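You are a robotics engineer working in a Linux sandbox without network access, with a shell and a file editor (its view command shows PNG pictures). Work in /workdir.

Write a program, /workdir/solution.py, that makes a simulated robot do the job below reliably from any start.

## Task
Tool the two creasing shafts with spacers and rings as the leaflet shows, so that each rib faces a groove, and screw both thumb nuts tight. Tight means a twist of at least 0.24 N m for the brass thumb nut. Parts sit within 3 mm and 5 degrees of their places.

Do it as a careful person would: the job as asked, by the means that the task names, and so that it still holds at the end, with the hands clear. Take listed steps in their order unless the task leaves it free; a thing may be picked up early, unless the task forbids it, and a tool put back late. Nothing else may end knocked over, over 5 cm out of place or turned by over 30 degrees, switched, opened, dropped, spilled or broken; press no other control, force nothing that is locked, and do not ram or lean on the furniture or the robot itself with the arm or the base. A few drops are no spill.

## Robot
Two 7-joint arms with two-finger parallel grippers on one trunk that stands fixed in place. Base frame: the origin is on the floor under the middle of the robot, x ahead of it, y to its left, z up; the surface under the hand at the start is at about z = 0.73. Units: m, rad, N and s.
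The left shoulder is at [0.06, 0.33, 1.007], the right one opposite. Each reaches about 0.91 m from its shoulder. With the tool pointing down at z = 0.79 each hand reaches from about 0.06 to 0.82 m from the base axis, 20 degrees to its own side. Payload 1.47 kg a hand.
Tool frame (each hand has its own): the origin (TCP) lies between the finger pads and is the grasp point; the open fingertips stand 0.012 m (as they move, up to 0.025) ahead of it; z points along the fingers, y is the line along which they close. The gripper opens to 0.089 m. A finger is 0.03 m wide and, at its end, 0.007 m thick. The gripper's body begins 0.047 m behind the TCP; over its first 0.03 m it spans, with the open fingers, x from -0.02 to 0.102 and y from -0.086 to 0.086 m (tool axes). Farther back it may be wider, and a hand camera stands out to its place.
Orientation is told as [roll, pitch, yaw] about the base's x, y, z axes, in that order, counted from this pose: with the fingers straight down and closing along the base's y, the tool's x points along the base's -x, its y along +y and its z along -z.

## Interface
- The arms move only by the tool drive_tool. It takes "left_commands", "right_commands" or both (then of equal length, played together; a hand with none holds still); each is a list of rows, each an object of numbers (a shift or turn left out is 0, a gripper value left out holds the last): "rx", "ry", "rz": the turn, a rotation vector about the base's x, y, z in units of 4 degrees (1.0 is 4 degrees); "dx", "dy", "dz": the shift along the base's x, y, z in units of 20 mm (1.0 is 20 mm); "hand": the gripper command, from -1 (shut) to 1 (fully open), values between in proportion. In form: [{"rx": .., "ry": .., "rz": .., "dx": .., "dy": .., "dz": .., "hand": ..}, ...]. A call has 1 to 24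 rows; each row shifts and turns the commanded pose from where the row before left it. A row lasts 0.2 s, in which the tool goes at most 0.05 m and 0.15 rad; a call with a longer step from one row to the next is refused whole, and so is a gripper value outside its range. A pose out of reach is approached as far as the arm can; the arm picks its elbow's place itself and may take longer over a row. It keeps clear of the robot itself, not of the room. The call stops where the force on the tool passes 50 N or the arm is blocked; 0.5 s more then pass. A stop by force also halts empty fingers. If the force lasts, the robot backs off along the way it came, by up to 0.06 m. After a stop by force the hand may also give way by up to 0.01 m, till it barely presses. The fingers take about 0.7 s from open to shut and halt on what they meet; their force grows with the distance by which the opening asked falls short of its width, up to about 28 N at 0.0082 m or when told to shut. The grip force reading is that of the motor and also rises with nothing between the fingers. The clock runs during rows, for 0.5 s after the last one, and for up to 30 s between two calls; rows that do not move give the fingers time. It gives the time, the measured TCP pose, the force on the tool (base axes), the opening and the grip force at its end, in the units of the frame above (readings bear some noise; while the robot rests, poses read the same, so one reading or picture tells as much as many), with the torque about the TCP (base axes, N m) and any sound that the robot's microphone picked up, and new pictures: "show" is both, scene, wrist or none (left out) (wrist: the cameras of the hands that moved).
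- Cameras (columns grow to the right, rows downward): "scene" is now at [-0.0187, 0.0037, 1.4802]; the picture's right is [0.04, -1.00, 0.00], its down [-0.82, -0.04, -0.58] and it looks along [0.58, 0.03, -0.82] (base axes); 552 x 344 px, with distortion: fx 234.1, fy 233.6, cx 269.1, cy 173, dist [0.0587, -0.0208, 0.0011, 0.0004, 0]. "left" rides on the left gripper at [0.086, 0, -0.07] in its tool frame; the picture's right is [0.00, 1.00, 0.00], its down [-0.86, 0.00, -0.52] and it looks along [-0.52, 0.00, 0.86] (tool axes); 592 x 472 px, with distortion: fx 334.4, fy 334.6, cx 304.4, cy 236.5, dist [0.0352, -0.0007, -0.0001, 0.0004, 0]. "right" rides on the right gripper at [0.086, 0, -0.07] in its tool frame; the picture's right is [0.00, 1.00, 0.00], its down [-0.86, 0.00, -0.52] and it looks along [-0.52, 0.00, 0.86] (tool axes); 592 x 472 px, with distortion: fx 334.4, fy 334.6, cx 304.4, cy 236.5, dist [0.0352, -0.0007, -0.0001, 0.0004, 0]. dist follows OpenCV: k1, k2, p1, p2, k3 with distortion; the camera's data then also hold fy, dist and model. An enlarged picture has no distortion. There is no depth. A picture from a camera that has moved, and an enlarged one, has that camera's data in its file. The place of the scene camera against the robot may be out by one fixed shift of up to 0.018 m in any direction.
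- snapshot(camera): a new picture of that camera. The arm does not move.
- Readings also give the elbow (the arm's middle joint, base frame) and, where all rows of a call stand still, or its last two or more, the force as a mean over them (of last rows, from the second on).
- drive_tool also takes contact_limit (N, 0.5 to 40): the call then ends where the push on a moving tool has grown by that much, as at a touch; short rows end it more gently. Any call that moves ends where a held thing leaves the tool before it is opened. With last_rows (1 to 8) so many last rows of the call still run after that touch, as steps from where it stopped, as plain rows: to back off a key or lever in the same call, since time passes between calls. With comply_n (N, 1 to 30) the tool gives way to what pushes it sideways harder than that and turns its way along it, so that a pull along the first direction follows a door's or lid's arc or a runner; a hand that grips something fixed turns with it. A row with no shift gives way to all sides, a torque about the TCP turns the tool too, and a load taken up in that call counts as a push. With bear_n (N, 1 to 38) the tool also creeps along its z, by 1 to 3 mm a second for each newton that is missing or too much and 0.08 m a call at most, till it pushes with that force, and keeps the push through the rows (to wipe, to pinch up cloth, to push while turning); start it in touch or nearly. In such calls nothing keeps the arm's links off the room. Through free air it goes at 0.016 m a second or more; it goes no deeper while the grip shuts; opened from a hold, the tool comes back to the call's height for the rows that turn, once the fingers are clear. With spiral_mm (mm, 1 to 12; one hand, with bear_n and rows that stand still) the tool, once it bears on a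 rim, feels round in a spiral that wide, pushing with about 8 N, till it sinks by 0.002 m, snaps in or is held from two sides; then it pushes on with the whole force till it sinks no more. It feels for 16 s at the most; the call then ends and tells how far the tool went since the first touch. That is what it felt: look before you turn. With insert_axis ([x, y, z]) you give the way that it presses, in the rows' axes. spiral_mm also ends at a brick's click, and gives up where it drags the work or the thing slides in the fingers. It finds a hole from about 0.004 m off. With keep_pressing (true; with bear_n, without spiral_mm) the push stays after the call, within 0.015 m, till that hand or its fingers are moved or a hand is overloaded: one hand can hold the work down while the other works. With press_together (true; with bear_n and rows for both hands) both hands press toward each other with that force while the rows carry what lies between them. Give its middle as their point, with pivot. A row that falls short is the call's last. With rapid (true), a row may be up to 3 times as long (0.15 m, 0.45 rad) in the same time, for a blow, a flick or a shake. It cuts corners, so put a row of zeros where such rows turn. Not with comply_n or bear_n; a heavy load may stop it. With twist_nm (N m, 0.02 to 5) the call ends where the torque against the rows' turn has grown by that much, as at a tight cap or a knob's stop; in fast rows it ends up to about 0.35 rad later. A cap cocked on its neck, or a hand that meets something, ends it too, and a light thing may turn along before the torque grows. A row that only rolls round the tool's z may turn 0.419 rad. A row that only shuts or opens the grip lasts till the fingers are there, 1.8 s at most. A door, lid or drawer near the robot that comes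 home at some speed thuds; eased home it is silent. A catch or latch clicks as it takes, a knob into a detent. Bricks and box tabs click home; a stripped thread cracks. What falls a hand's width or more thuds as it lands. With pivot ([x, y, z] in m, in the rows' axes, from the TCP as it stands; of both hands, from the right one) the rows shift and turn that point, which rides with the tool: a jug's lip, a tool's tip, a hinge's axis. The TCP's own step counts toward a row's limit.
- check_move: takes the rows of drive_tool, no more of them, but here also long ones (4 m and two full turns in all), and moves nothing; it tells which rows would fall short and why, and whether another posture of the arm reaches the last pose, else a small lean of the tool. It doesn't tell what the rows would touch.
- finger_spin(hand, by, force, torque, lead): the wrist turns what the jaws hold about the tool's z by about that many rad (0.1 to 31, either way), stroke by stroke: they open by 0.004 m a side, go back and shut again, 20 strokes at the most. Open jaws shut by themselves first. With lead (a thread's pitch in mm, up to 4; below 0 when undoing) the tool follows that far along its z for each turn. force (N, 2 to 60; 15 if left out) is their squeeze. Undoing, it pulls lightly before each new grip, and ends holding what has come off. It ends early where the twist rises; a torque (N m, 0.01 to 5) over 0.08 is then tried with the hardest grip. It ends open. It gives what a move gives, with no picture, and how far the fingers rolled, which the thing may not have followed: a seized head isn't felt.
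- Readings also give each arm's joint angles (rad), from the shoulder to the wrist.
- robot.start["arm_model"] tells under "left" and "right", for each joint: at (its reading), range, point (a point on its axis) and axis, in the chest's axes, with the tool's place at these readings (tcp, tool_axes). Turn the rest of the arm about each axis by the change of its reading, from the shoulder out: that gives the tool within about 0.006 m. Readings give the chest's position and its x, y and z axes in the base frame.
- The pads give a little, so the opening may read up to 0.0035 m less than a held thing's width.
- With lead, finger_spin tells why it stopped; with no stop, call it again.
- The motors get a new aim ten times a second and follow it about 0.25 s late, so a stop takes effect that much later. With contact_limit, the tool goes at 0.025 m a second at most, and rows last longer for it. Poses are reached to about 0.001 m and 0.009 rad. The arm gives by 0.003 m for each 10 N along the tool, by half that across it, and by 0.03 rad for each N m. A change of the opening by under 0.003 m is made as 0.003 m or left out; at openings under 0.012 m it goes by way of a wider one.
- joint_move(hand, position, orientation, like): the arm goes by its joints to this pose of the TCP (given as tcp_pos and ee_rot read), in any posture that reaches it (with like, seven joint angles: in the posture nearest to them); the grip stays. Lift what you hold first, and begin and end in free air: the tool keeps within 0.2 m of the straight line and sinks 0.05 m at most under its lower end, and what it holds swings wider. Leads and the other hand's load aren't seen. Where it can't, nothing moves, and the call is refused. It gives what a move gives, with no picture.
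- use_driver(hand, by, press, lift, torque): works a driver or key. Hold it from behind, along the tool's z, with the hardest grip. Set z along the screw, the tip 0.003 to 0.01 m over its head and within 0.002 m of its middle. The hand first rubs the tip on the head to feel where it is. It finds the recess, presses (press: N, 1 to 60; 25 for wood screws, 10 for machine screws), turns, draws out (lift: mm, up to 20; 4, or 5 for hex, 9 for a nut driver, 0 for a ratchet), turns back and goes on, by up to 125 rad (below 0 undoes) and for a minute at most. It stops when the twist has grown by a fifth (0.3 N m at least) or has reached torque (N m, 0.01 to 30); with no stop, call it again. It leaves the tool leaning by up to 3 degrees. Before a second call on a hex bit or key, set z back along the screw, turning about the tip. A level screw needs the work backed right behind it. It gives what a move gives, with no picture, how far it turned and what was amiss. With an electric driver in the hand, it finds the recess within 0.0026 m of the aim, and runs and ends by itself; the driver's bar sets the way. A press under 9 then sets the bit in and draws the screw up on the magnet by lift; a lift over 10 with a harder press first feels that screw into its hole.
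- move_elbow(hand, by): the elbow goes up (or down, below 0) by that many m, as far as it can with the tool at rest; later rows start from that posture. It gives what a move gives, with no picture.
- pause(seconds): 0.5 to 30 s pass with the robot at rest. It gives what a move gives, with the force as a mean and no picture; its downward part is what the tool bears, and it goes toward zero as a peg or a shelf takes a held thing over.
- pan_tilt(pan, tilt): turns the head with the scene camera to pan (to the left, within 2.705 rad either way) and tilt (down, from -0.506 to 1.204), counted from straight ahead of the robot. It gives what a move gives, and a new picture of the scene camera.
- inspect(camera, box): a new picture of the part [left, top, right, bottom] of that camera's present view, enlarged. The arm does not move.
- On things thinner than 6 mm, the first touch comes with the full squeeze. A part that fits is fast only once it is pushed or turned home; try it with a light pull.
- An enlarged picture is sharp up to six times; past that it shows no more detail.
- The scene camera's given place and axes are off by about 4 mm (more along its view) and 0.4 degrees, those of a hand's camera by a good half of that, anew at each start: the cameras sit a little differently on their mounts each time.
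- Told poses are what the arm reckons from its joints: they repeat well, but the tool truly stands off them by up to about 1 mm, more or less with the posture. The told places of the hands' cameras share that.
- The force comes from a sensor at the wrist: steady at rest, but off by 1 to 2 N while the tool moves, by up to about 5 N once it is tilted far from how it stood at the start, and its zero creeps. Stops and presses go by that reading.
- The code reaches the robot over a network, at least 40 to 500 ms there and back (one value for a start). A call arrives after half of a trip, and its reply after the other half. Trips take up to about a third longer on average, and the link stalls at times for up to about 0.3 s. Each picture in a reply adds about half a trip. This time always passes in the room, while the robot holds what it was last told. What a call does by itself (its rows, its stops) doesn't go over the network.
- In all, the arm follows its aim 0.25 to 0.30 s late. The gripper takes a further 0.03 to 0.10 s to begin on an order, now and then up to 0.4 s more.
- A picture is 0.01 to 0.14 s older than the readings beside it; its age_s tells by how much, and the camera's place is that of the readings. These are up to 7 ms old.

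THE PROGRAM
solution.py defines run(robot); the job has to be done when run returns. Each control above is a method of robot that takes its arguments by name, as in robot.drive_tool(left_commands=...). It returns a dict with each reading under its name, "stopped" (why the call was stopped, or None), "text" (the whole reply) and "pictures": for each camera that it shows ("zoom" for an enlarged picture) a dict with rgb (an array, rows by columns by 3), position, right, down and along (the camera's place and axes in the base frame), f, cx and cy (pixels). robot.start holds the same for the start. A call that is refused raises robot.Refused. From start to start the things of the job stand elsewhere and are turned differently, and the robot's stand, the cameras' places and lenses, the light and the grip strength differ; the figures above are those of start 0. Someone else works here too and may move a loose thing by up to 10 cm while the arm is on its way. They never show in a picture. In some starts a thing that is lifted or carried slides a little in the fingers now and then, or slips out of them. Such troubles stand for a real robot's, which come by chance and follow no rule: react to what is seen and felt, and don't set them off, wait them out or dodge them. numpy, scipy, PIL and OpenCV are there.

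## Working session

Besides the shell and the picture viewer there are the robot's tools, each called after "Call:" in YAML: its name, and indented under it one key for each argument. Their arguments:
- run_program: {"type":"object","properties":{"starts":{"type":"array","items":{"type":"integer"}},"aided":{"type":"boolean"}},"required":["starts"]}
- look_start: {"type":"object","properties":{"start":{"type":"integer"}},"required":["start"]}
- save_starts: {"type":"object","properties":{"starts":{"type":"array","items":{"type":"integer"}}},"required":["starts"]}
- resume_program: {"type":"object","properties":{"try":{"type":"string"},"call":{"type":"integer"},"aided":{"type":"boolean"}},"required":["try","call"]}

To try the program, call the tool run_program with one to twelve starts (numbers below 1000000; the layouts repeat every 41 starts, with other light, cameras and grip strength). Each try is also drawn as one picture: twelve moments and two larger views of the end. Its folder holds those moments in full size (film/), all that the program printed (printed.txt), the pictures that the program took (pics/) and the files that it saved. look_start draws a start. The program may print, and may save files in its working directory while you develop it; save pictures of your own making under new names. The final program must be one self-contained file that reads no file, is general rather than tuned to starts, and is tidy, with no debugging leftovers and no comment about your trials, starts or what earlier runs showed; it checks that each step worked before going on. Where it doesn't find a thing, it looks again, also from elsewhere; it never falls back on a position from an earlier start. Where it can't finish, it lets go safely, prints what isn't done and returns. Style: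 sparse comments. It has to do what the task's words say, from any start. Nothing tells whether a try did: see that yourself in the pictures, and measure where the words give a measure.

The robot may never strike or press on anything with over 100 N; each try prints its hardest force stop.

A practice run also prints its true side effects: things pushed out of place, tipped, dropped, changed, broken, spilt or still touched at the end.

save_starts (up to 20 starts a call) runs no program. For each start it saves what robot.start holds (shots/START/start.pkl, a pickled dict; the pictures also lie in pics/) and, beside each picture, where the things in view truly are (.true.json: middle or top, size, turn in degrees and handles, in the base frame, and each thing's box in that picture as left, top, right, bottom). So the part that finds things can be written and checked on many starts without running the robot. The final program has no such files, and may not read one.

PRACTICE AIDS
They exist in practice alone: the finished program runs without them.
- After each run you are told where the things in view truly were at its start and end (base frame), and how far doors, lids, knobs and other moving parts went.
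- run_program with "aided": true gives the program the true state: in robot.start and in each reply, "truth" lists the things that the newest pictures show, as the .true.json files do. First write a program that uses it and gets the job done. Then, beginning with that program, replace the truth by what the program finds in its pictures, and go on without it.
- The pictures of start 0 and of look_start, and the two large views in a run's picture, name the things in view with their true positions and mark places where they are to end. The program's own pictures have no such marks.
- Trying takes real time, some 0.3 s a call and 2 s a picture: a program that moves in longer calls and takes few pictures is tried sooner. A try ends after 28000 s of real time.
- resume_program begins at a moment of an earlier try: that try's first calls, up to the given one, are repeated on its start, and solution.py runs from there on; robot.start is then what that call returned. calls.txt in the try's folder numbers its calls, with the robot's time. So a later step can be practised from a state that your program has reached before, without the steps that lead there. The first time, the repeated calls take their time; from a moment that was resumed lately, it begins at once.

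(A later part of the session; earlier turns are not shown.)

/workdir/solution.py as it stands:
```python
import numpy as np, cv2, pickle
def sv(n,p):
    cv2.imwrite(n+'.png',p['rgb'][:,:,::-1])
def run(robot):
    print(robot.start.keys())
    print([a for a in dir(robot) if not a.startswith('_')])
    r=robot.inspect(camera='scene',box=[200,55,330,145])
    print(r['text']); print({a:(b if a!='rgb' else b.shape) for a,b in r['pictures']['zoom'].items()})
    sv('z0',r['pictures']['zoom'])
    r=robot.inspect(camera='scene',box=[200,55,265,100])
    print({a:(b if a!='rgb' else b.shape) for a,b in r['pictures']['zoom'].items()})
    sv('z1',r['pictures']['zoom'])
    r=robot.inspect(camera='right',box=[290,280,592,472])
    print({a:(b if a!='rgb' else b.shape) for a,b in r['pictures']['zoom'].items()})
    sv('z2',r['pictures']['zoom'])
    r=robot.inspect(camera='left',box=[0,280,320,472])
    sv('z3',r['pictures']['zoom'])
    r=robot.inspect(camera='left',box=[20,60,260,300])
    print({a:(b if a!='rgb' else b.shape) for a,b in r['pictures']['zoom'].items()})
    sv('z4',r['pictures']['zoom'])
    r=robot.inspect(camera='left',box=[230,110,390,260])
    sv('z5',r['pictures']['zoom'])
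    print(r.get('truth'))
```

View /tmp/m.png

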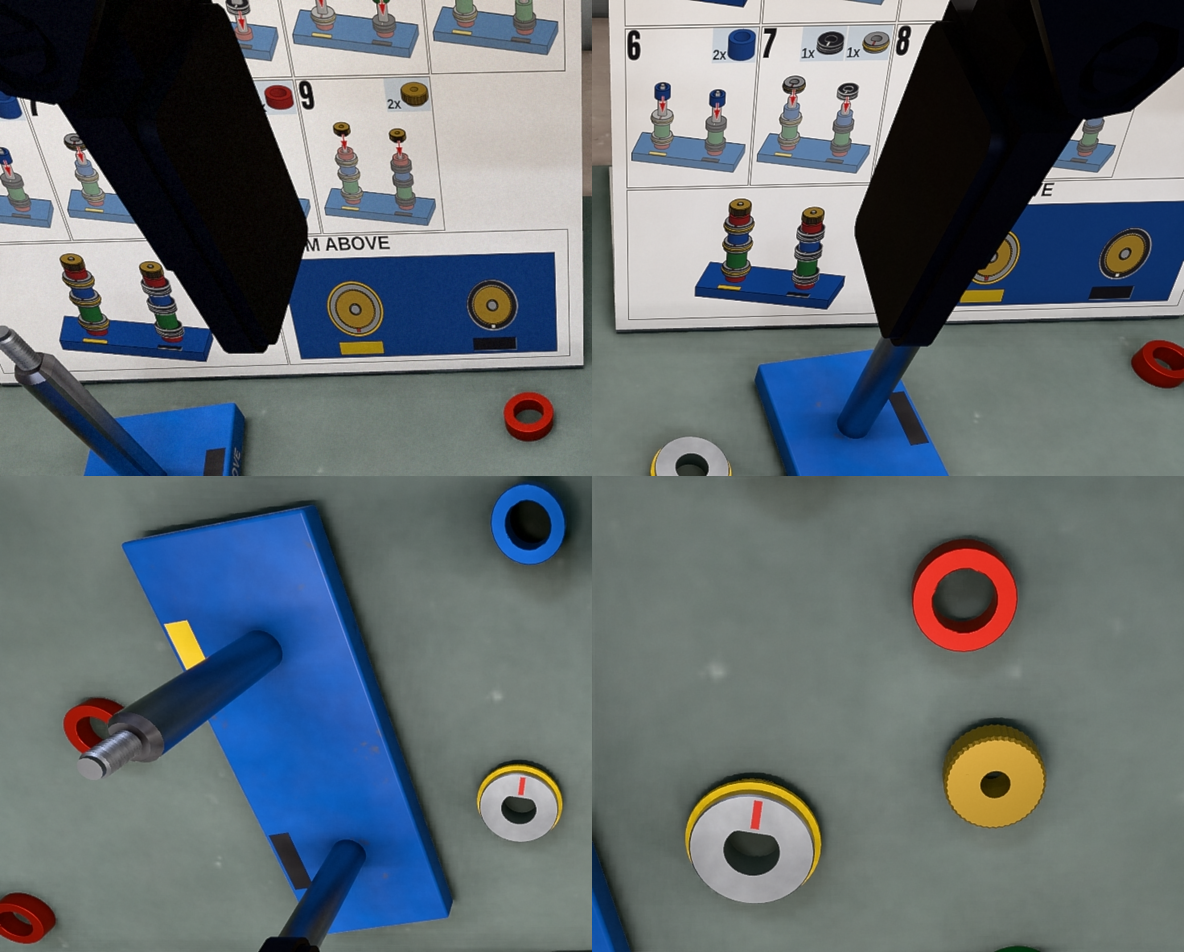

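View /tmp/m2.png

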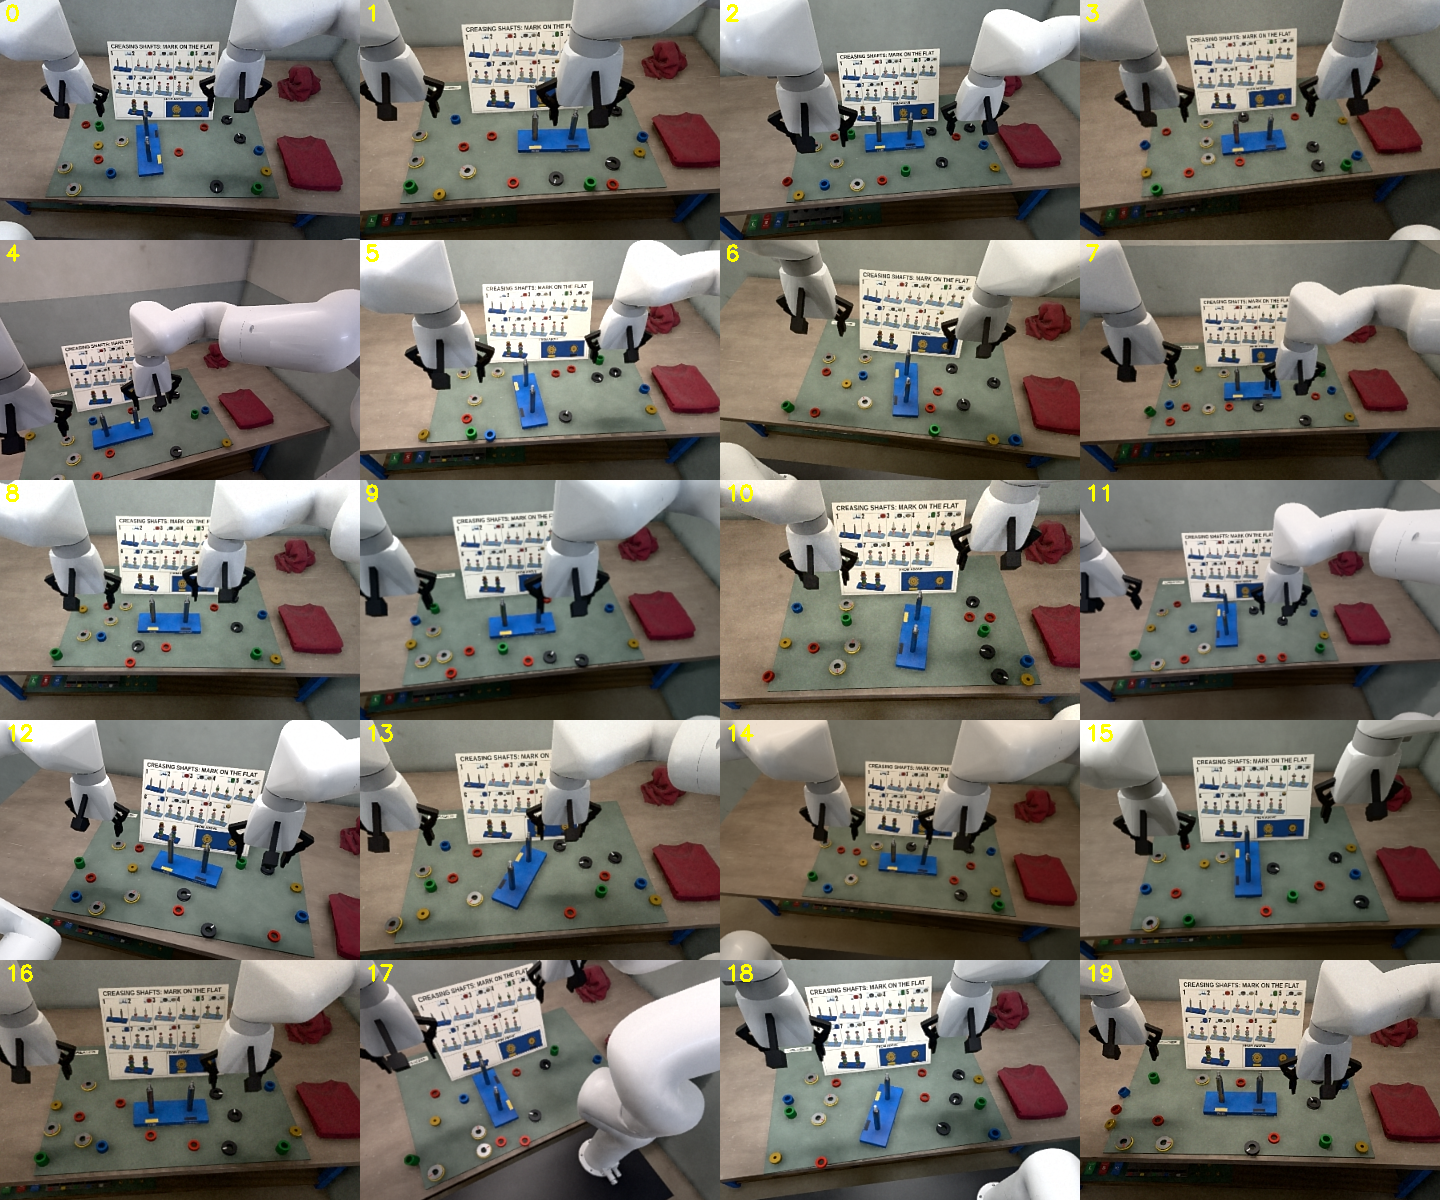

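```bash
cd /workdir; python3 -c "
import cv2,numpy as np,pickle,json,collections
for s in range(40):
    d=pickle.load(open(f'shots/{s}/start.pkl','rb'))
    T={}
    for c in ('scene','left','right'):
        for t in json.load(open(f'shots/{s}/pics/000_{c}.true.json'))['things']:
            T[(t['name'],tuple(t['centre']))]=t
    T=list(T.values())
    st=[t for t in T if 'stand' in t['name']]
    P=np.array([t['centre'] for t in T if 'stand' not in t['name']])
    D=np.linalg.norm(P[:,None,:2]-P[None,:,:2],axis=2)+np.eye(len(P))
    cnt=collections.Counter(t['name'].split()[0] for t in T)
    print(s,[(t['centre'],t['yaw'],t['size']) for t in st],'x',P[:,0].min(),P[:,0].max(),'y',P[:,1].min(),P[:,1].max(),'mind %.3f'%D.min(),''.join(str(cnt[k]) for k in ('red','green','blue','rib','groove','brass')),set(cnt)-{'red','green','blue','rib','groove','brass','creasing'}, d['head pan, tilt'],d['pictures']['scene']['f'],d['pictures']['left']['f'])
"
python3 -c "
import cv2,numpy as np,pickle
ims=[]
for s in range(20,40):
    d=pickle.load(open(f'shots/{s}/start.pkl','rb'))
    im=d['pictures']['scene']['rgb'][20:260,100:460,::-1].copy()
    cv2.putText(im,str(s),(5,20),0,0.7,(0,255,255),2)
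    ims.append(im)
cv2.imwrite('/tmp/m2.png',np.vstack([np.hstack(ims[i*4:i*4+4]) for i in range(5)]))
"
```

```text
0 [([0.51, 0.112, 0.813], 10.0, [0.24, 0.09, 0.154])] x 0.324 0.679 y -0.313 0.411 mind 0.064 422331 set() [0.044, 0.956] 234.1 334.4
1 [([0.602, -0.125, 0.813], -92.0, [0.24, 0.09, 0.154])] x 0.416 0.732 y -0.434 0.335 mind 0.070 422331 set() [-0.065, 0.908] 277.7 334.4
2 [([0.696, -0.097, 0.813], -89.0, [0.24, 0.09, 0.154])] x 0.468 0.748 y -0.457 0.308 mind 0.071 422331 set() [-0.096, 0.85] 245.4 334.4
3 [([0.579, -0.098, 0.813], -90.0, [0.24, 0.09, 0.154])] x 0.412 0.72 y -0.465 0.311 mind 0.068 422331 set() [-0.126, 0.922] 246.6 334.4
4 [([0.597, -0.013, 0.813], 91.0, [0.24, 0.09, 0.154])] x 0.43 0.783 y -0.398 0.35 mind 0.061 422331 set() [-0.298, 0.728] 220.9 334.4
5 [([0.554, -0.044, 0.813], -173.0, [0.24, 0.09, 0.154])] x 0.408 0.74 y -0.484 0.309 mind 0.062 422331 set() [-0.058, 0.892] 249.6 334.4
6 [([0.479, -0.002, 0.813], -176.0, [0.24, 0.09, 0.154])] x 0.314 0.613 y -0.37 0.409 mind 0.073 422331 set() [0.11, 0.99] 230.9 334.4
7 [([0.642, -0.05, 0.813], -90.0, [0.24, 0.09, 0.154])] x 0.48 0.791 y -0.39 0.359 mind 0.068 422331 set() [-0.049, 0.857] 226.0 334.4
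8 [([0.594, -0.003, 0.813], -90.0, [0.24, 0.09, 0.154])] x 0.416 0.736 y -0.373 0.389 mind 0.067 422331 set() [0.01, 0.909] 243.6 334.4
9 [([0.586, -0.054, 0.813], -90.0, [0.24, 0.09, 0.154])] x 0.413 0.741 y -0.402 0.338 mind 0.070 422331 set() [-0.119, 0.916] 254.7 334.4
10 [([0.435, -0.088, 0.813], 170.0, [0.24, 0.09, 0.154])] x 0.287 0.573 y -0.422 0.357 mind 0.069 422331 set() [-0.023, 0.995] 261.4 334.4
11 [([0.608, 0.056, 0.813], 180.0, [0.24, 0.09, 0.154])] x 0.423 0.75 y -0.344 0.41 mind 0.077 422331 set() [-0.061, 0.913] 214.0 334.4
12 [([0.626, 0.129, 0.813], -97.0, [0.24, 0.09, 0.154])] x 0.391 0.7 y -0.255 0.508 mind 0.065 422331 set() [0.253, 0.857] 275.0 334.4
13 [([0.502, -0.022, 0.813], 151.0, [0.24, 0.09, 0.154])] x 0.351 0.654 y -0.407 0.36 mind 0.070 422331 set() [-0.084, 0.942] 271.2 334.4
14 [([0.542, 0.0, 0.813], -90.0, [0.24, 0.09, 0.154])] x 0.38 0.656 y -0.356 0.381 mind 0.069 422331 set() [0.113, 0.958] 213.8 334.4
15 [([0.571, -0.017, 0.813], 179.0, [0.24, 0.09, 0.154])] x 0.365 0.694 y -0.39 0.326 mind 0.072 422331 set() [-0.04, 0.915] 261.7 334.4
16 [([0.542, -0.05, 0.813], -90.0, [0.24, 0.09, 0.154])] x 0.386 0.686 y -0.406 0.33 mind 0.068 422331 set() [-0.061, 0.923] 280.6 334.4
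17 [([0.424, -0.113, 0.813], 0.0, [0.24, 0.09, 0.154])] x 0.215 0.661 y -0.56 0.212 mind 0.062 422321 {'creaser'} [-0.457, 1.077] 224.2 334.4
18 [([0.398, -0.036, 0.813], 157.0, [0.24, 0.09, 0.154])] x 0.249 0.592 y -0.392 0.313 mind 0.061 422331 set() [-0.12, 1.031] 236.6 334.4
19 [([0.594, 0.051, 0.813], -90.0, [0.24, 0.09, 0.154])] x 0.424 0.72 y -0.305 0.46 mind 0.063 422331 set() [0.031, 0.906] 283.4 334.4
20 [([0.692, 0.05, 0.813], -90.0, [0.24, 0.09, 0.154])] x 0.514 0.857 y -0.29 0.415 mind 0.064 422331 set() [0.096, 0.817] 284.3 334.4
21 [([0.661, 0.06, 0.813], -88.0, [0.24, 0.09, 0.154])] x 0.486 0.798 y -0.295 0.423 mind 0.063 422331 set() [0.066, 0.845] 243.2 334.4
22 [([0.578, -0.029, 0.813], -27.0, [0.24, 0.09, 0.154])] x 0.418 0.736 y -0.379 0.371 mind 0.058 422331 set() [0.119, 0.92] 219.6 334.4
23 [([0.652, -0.086, 0.813], 92.0, [0.24, 0.09, 0.154])] x 0.37 0.685 y -0.424 0.296 mind 0.067 422331 set() [-0.11, 0.913] 233.1 334.4
24 [([0.542, -0.1, 0.813], -90.0, [0.24, 0.09, 0.154])] x 0.361 0.678 y -0.465 0.286 mind 0.057 422331 set() [-0.136, 0.941] 231.4 334.4
25 [([0.592, -0.05, 0.813], -90.0, [0.24, 0.09, 0.154])] x 0.408 0.741 y -0.383 0.354 mind 0.060 422331 set() [-0.12, 0.946] 208.9 334.4
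26 [([0.594, 0.018, 0.813], 176.0, [0.24, 0.09, 0.154])] x 0.481 0.774 y -0.39 0.349 mind 0.072 422331 set() [-0.141, 0.89] 214.4 334.4
27 [([0.639, 0.002, 0.813], -89.0, [0.24, 0.09, 0.154])] x 0.462 0.761 y -0.347 0.332 mind 0.066 422331 set() [-0.052, 0.881] 245.5 334.4
28 [([0.642, 0.0, 0.813], -90.0, [0.24, 0.09, 0.154])] x 0.47 0.746 y -0.375 0.408 mind 0.063 422331 set() [-0.045, 0.892] 236.3 334.4
29 [([0.463, -0.168, 0.813], -4.0, [0.24, 0.09, 0.154])] x 0.325 0.654 y -0.452 0.297 mind 0.069 422331 set() [-0.169, 0.934] 211.4 334.4
30 [([0.621, -0.099, 0.813], -105.0, [0.24, 0.09, 0.154])] x 0.419 0.731 y -0.449 0.282 mind 0.075 422331 set() [-0.063, 0.881] 278.0 334.4
31 [([0.622, -0.058, 0.813], -166.0, [0.24, 0.09, 0.154])] x 0.481 0.802 y -0.43 0.324 mind 0.078 422331 set() [-0.093, 0.845] 216.9 334.4
32 [([0.542, -0.05, 0.813], -90.0, [0.24, 0.09, 0.154])] x 0.369 0.658 y -0.395 0.359 mind 0.078 422331 set() [-0.082, 0.935] 254.2 334.4
33 [([0.595, 0.05, 0.813], -61.0, [0.24, 0.09, 0.154])] x 0.375 0.69 y -0.321 0.422 mind 0.069 422331 set() [0.161, 0.932] 230.5 334.4
34 [([0.494, 0.156, 0.813], -97.0, [0.24, 0.09, 0.154])] x 0.372 0.702 y -0.269 0.509 mind 0.068 422331 set() [0.082, 0.96] 211.1 334.4
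35 [([0.573, -0.06, 0.813], 100.0, [0.24, 0.09, 0.154])] x 0.463 0.771 y -0.395 0.347 mind 0.063 422331 set() [0.003, 0.876] 209.4 334.4
36 [([0.564, 0.01, 0.813], -53.0, [0.24, 0.09, 0.154])] x 0.381 0.688 y -0.348 0.393 mind 0.071 422331 set() [-0.045, 0.911] 209.1 334.4
37 [([0.5, 0.011, 0.813], 136.0, [0.24, 0.09, 0.154])] x 0.389 0.725 y -0.356 0.395 mind 0.076 422331 set() [0.103, 0.93] 224.9 334.4
38 [([0.536, -0.102, 0.813], -89.0, [0.24, 0.09, 0.154])] x 0.364 0.658 y -0.481 0.291 mind 0.068 422331 set() [-0.133, 0.962] 253.7 334.4
39 [([0.681, 0.113, 0.813], 137.0, [0.24, 0.09, 0.154])] x 0.459 0.791 y -0.249 0.464 mind 0.078 422331 set() [0.044, 0.843] 223.8 334.4
```

View /tmp/m2.png

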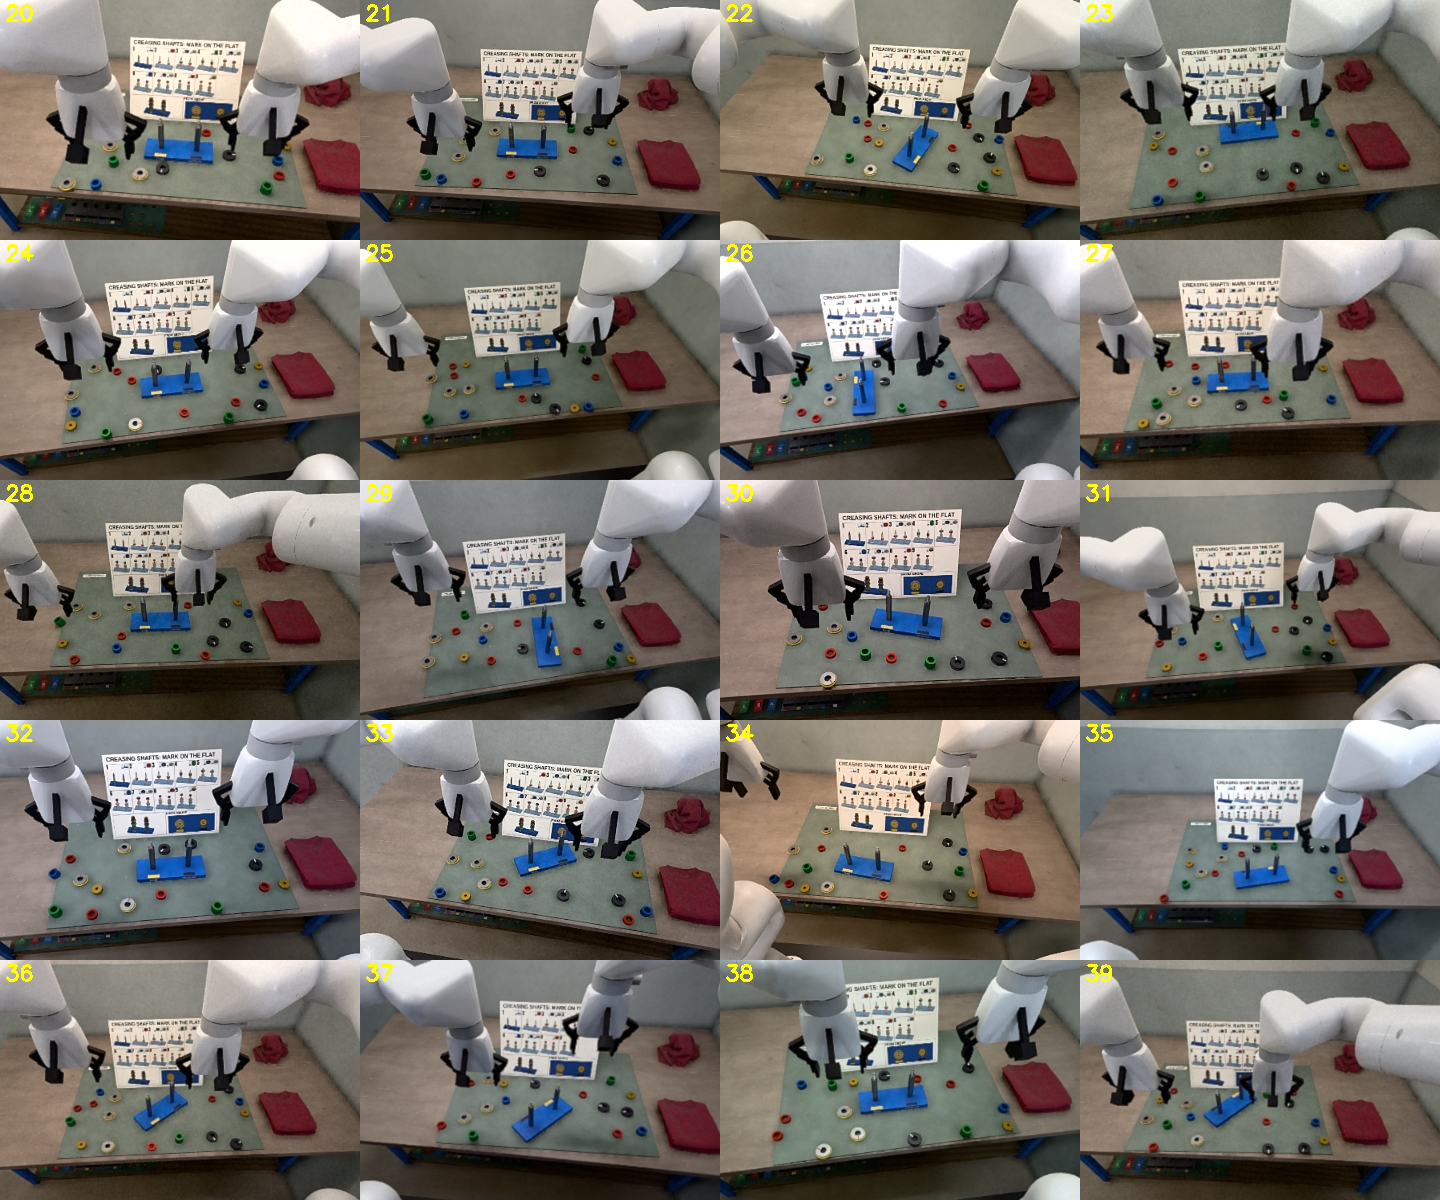

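```bash
mkdir -p /workdir/dev; cd /workdir; cat > dev/base.py <<'E'
import numpy as np, cv2, pickle, time
from scipy.spatial.transform import Rotation as Rot
R0=np.diag([-1.,1.,-1.])
def sv(n,p):
    cv2.imwrite(n+'.png',p['rgb'][:,:,::-1])
    pickle.dump(p,open(n+'.pkl','wb'))
def ori(yaw=0,pitch=0):
    return Rot.from_euler('z',yaw).as_matrix()@Rot.from_euler('y',pitch).as_matrix()@R0
class B:
    def __init__(s,robot):
        s.r=robot; s.st=robot.start
    def pose(s,h):
        return np.array(s.st[h+'_tcp_pos']),Rot.from_euler('xyz',s.st[h+'_ee_rot']).as_matrix()@R0
    def call(s,name,**k):
        s.st=getattr(s.r,name)(**k); return s.st
    def go(s,h,p,R=None,hand=None,step=0.045,verbose=True,**k):
        p0,Ra=s.pose(h)
        if R is None: R=Ra
        d=np.array(p)-p0; rv=Rot.from_matrix(R@Ra.T).as_rotvec()
        n=int(max(1,np.ceil(np.linalg.norm(d)/step),np.ceil(np.linalg.norm(rv)/0.14)))
        row=dict(zip(('dx','dy','dz','rx','ry','rz'),map(float,np.r_[d/n/0.02,np.degrees(rv)/n/4])))
        if hand is not None: row['hand']=hand
        rows=[row]*n
        while rows:
            s.call('drive_tool',**{h+'_commands':rows[:24]},**k); rows=rows[24:]
            if s.st['stopped']: break
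        p1,Rb=s.pose(h)
        if verbose: print('go',h,np.round(p,4),'err',np.round((p1-p)*1000,1),np.round(np.degrees(Rot.from_matrix(Rb@R.T).as_rotvec()),2),s.st['stopped'],s.st['time_s'],s.st[h+'_wrist_force'],s.st[h+'_gripper_width'])
        return s.st
    def zoom(s,cam,box,name):
        r=s.r.inspect(camera=cam,box=[int(b) for b in box]); p=r['pictures']['zoom']; sv(name,p); return p
    def snap(s,cam,name):
        r=s.r.snapshot(camera=cam); p=r['pictures'][cam]; sv(name,p); return p
def proj(p,X):
    d=np.asarray(X)-p['position']
    z=d@p['along']
    return np.stack([p['cx']+p['f']*(d@p['right'])/z,p['cy']+p['f']*(d@p['down'])/z],-1)
E
cat dev/base.py > solution.py; cat >> solution.py <<'E'
def run(robot):
    b=B(robot)
    st=[t for t in robot.start['truth'] if 'stand' in t['name']][0]
    c=np.array(st['centre']); a=np.radians(st['yaw']); u=np.array([np.cos(a),np.sin(a),0])
    r=b.go('right',[0.35,-0.42,1.05],ori(0))
    print(r['text'])
    b.go('left',[0.35,0.42,1.05],ori(0))
    p=b.snap('scene','s0')
    for i,box in enumerate([[205,58,265,98],[262,58,325,98],[205,92,265,122],[262,92,325,122],[205,112,265,142],[262,112,325,142]]):
        b.zoom('scene',box,f'l{i}')
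    s=c-u*0.06
    for k,yaw in enumerate([0,0.8,1.6,-0.8]):
        b.go('left',[s[0],s[1],0.94],ori(yaw))
        b.go('left',[s[0],s[1],0.94],ori(yaw))
        p=b.snap('left',f'v{k}')
        q=proj(p,[s[0],s[1],0.875])
        b.zoom('left',[q[0]-70,q[1]-60,q[0]+70,q[1]+60],f'vz{k}')
    b.go('left',[0.62,0.1,0.98],ori(0,-0.6))
    b.snap('left','lf')
E
```

```text
(no output)
```

Call:
run_program:
  starts: [0]
  aided: true

```text
start 0: the program ran to its end; ended at 23 s after 27 calls; force stops 0; side effects: none; picture: runs/005_start0/film.png
truly, at the start (base frame, m): creasing shaft stand middle [0.51, 0.112, 0.813], turned 10.0 degrees; red spacer middle [0.452, 0.298, 0.742], turned 160.0 degrees; rib ring middle [0.324, 0.355, 0.743], turned 140.0 degrees; green spacer middle [0.612, 0.327, 0.751], turned 60.0 degrees; rib ring middle [0.544, 0.224, 0.743], turned -100.0 degrees; blue spacer middle [0.391, 0.237, 0.746], turned -149.0 degrees; rib ring middle [0.411, 0.411, 0.743], turned -166.0 degrees; red spacer middle [0.624, 0.39, 0.742], turned -114.0 degrees; red spacer middle [0.633, -0.109, 0.742], turned 96.0 degrees; groove ring middle [0.578, -0.25, 0.743], turned 103.0 degrees; green spacer middle [0.353, -0.278, 0.751], turned 27.0 degrees; groove ring middle [0.357, -0.141, 0.743], turned -96.0 degrees; blue spacer middle [0.519, -0.313, 0.746], turned 14.0 degrees; groove ring middle [0.679, -0.208, 0.743], turned 29.0 degrees; red spacer middle [0.499, -0.006, 0.742], turned -89.0 degrees; brass thumb nut middle [0.515, 0.311, 0.744], turned 162.0 degrees
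truly, at the end (base frame, m): creasing shaft stand middle [0.51, 0.112, 0.813], turned 10.0 degrees; red spacer middle [0.452, 0.298, 0.742], turned 160.0 degrees; rib ring middle [0.324, 0.355, 0.743], turned 140.0 degrees; green spacer middle [0.612, 0.327, 0.751], turned 60.0 degrees; rib ring middle [0.544, 0.224, 0.743], turned -100.0 degrees; blue spacer middle [0.391, 0.237, 0.746], turned -149.0 degrees; rib ring middle [0.411, 0.411, 0.743], turned -166.0 degrees; red spacer middle [0.624, 0.39, 0.742], turned -114.0 degrees; red spacer middle [0.633, -0.109, 0.742], turned 96.0 degrees; groove ring middle [0.578, -0.25, 0.743], turned 103.0 degrees; green spacer middle [0.353, -0.278, 0.751], turned 27.0 degrees; groove ring middle [0.357, -0.141, 0.743], turned -96.0 degrees; blue spacer middle [0.519, -0.313, 0.746], turned 14.0 degrees; groove ring middle [0.679, -0.208, 0.743], turned 29.0 degrees; red spacer middle [0.499, -0.006, 0.742], turned -89.0 degrees; brass thumb nut middle [0.515, 0.311, 0.744], turned 162.0 degrees
go right [ 0.35 -0.42  1.05] err [0.4 1.2 0.3] [ 0.06  0.11 -0.11] None 2.9 [0.2, 0.1, -0.2] 0.089
time_s: 2.9
left_tcp_pos: [0.4357, 0.2678, 1.0169]
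left_ee_rot: [0.0, 0.0, 0.0]
left_wrist_force: [-0.1, 0.1, 0.0]
left_wrist_torque: [-0.01, -0.01, 0.0]
left_gripper_width: 0.089
left_grasp_force: 0.2
left_joint angles: [1.288, -0.592, -0.902, 2.203, -0.466, 1.358, -2.559]
left_elbow: [0.0609, 0.4729, 1.2679]
right_tcp_pos: [0.3504, -0.4188, 1.0503]
right_ee_rot: [0.001, 0.002, -0.002]
right_wrist_force: [0.2, 0.1, -0.2]
right_wrist_torque: [-0.02, 0.04, 0.01]
right_gripper_width: 0.089
right_grasp_force: 0.0
right_joint angles: [0.742, -0.871, -0.684, 2.306, -0.503, 1.578, -2.887]
right_elbow: [-0.063, -0.4881, 1.2268]
right joints allow a turn about the tool's z of: [6.283, -1.047]
chest position: [0.0, 0.0, 1.007]
chest axes: [[1.0, 0.0, 0.0], [0.0, 1.0, 0.0], [0.0, 0.0, 1.0]]
head pan, tilt: [0.044, 0.956]
go left [0.35 0.42 1.05] err [ 0.1  0.2 -0.3] [ 0.   -0.06  0.11] None 4.5 [0.2, -0.1, -0.1] 0.089
go left [0.4509 0.1016 0.94  ] err [0.5 0.5 0.4] [0.17 0.11 0.11] None 8.0 [0.3, 0.1, 0.2] 0.089
go left [0.4509 0.1016 0.94  ] err [-0.  0.  0.] [0. 0. 0.] None 8.9 [-0.2, 0.0, 0.1] 0.089
go left [0.4509 0.1016 0.94  ] err [-0.1 -0.7  0.1] [ 0.    0.   -0.23] None 11.1 [0.1, -0.4, 0.0] 0.089
go left [0.4509 0.1016 0.94  ] err [-0.   0.3  0.5] [0.   0.   0.17] None 12.0 [-0.2, -0.2, -0.1] 0.089
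go left [0.4509 0.1016 0.94  ] err [ 0.1 -0.7 -0.3] [0.   0.   0.11] None 14.2 [-0.1, 0.0, 0.1] 0.089
go left [0.4509 0.1016 0.94  ] err [-0.  -0.4 -0.4] [0.   0.   0.06] None 15.1 [-0.1, 0.1, 0.0] 0.089
go left [0.4509 0.1016 0.94  ] err [-0.4  0.6 -0.8] [-0.08  0.08 -0.46] None 19.7 [-0.2, 0.0, 0.0] 0.089
go left [0.4509 0.1016 0.94  ] err [-0.2 -0.5  0.5] [-0.16  0.    0.11] None 20.6 [-0.3, 0.1, -0.1] 0.089
go left [0.62 0.1  0.98] err [ 1.1 -0.1  0.4] [-0.09  0.06  0.22] None 23.2 [0.2, 0.8, 0.3] 0.089
```

```bash
cd /workdir; cat > dev/mont.py <<'E'
import sys,cv2,numpy as np
def mont(files,cols,out='/tmp/m.png',scale=1.0):
    a=[cv2.imread(f) if isinstance(f,str) else f for f in files]
    h=max(i.shape[0] for i in a); w=max(i.shape[1] for i in a)
    rows=(len(a)+cols-1)//cols
    M=np.zeros((rows*h,cols*w,3),np.uint8)
    for k,i in enumerate(a): M[k//cols*h:k//cols*h+i.shape[0],k%cols*w:k%cols*w+i.shape[1]]=i
    if scale!=1: M=cv2.resize(M,None,fx=scale,fy=scale,interpolation=cv2.INTER_AREA)
    cv2.imwrite(out,M)
if __name__=='__main__':
    mont(sys.argv[4:],int(sys.argv[2]),sys.argv[1],float(sys.argv[3]))
E
cd runs/005_start0; python3 ../../dev/mont.py /tmp/m.png 2 1 l?.png; python3 ../../dev/mont.py /tmp/m2.png 3 0.9 vz0.png vz1.png vz3.png v0.png v3.png lf.png
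```

```text
(no output)
```

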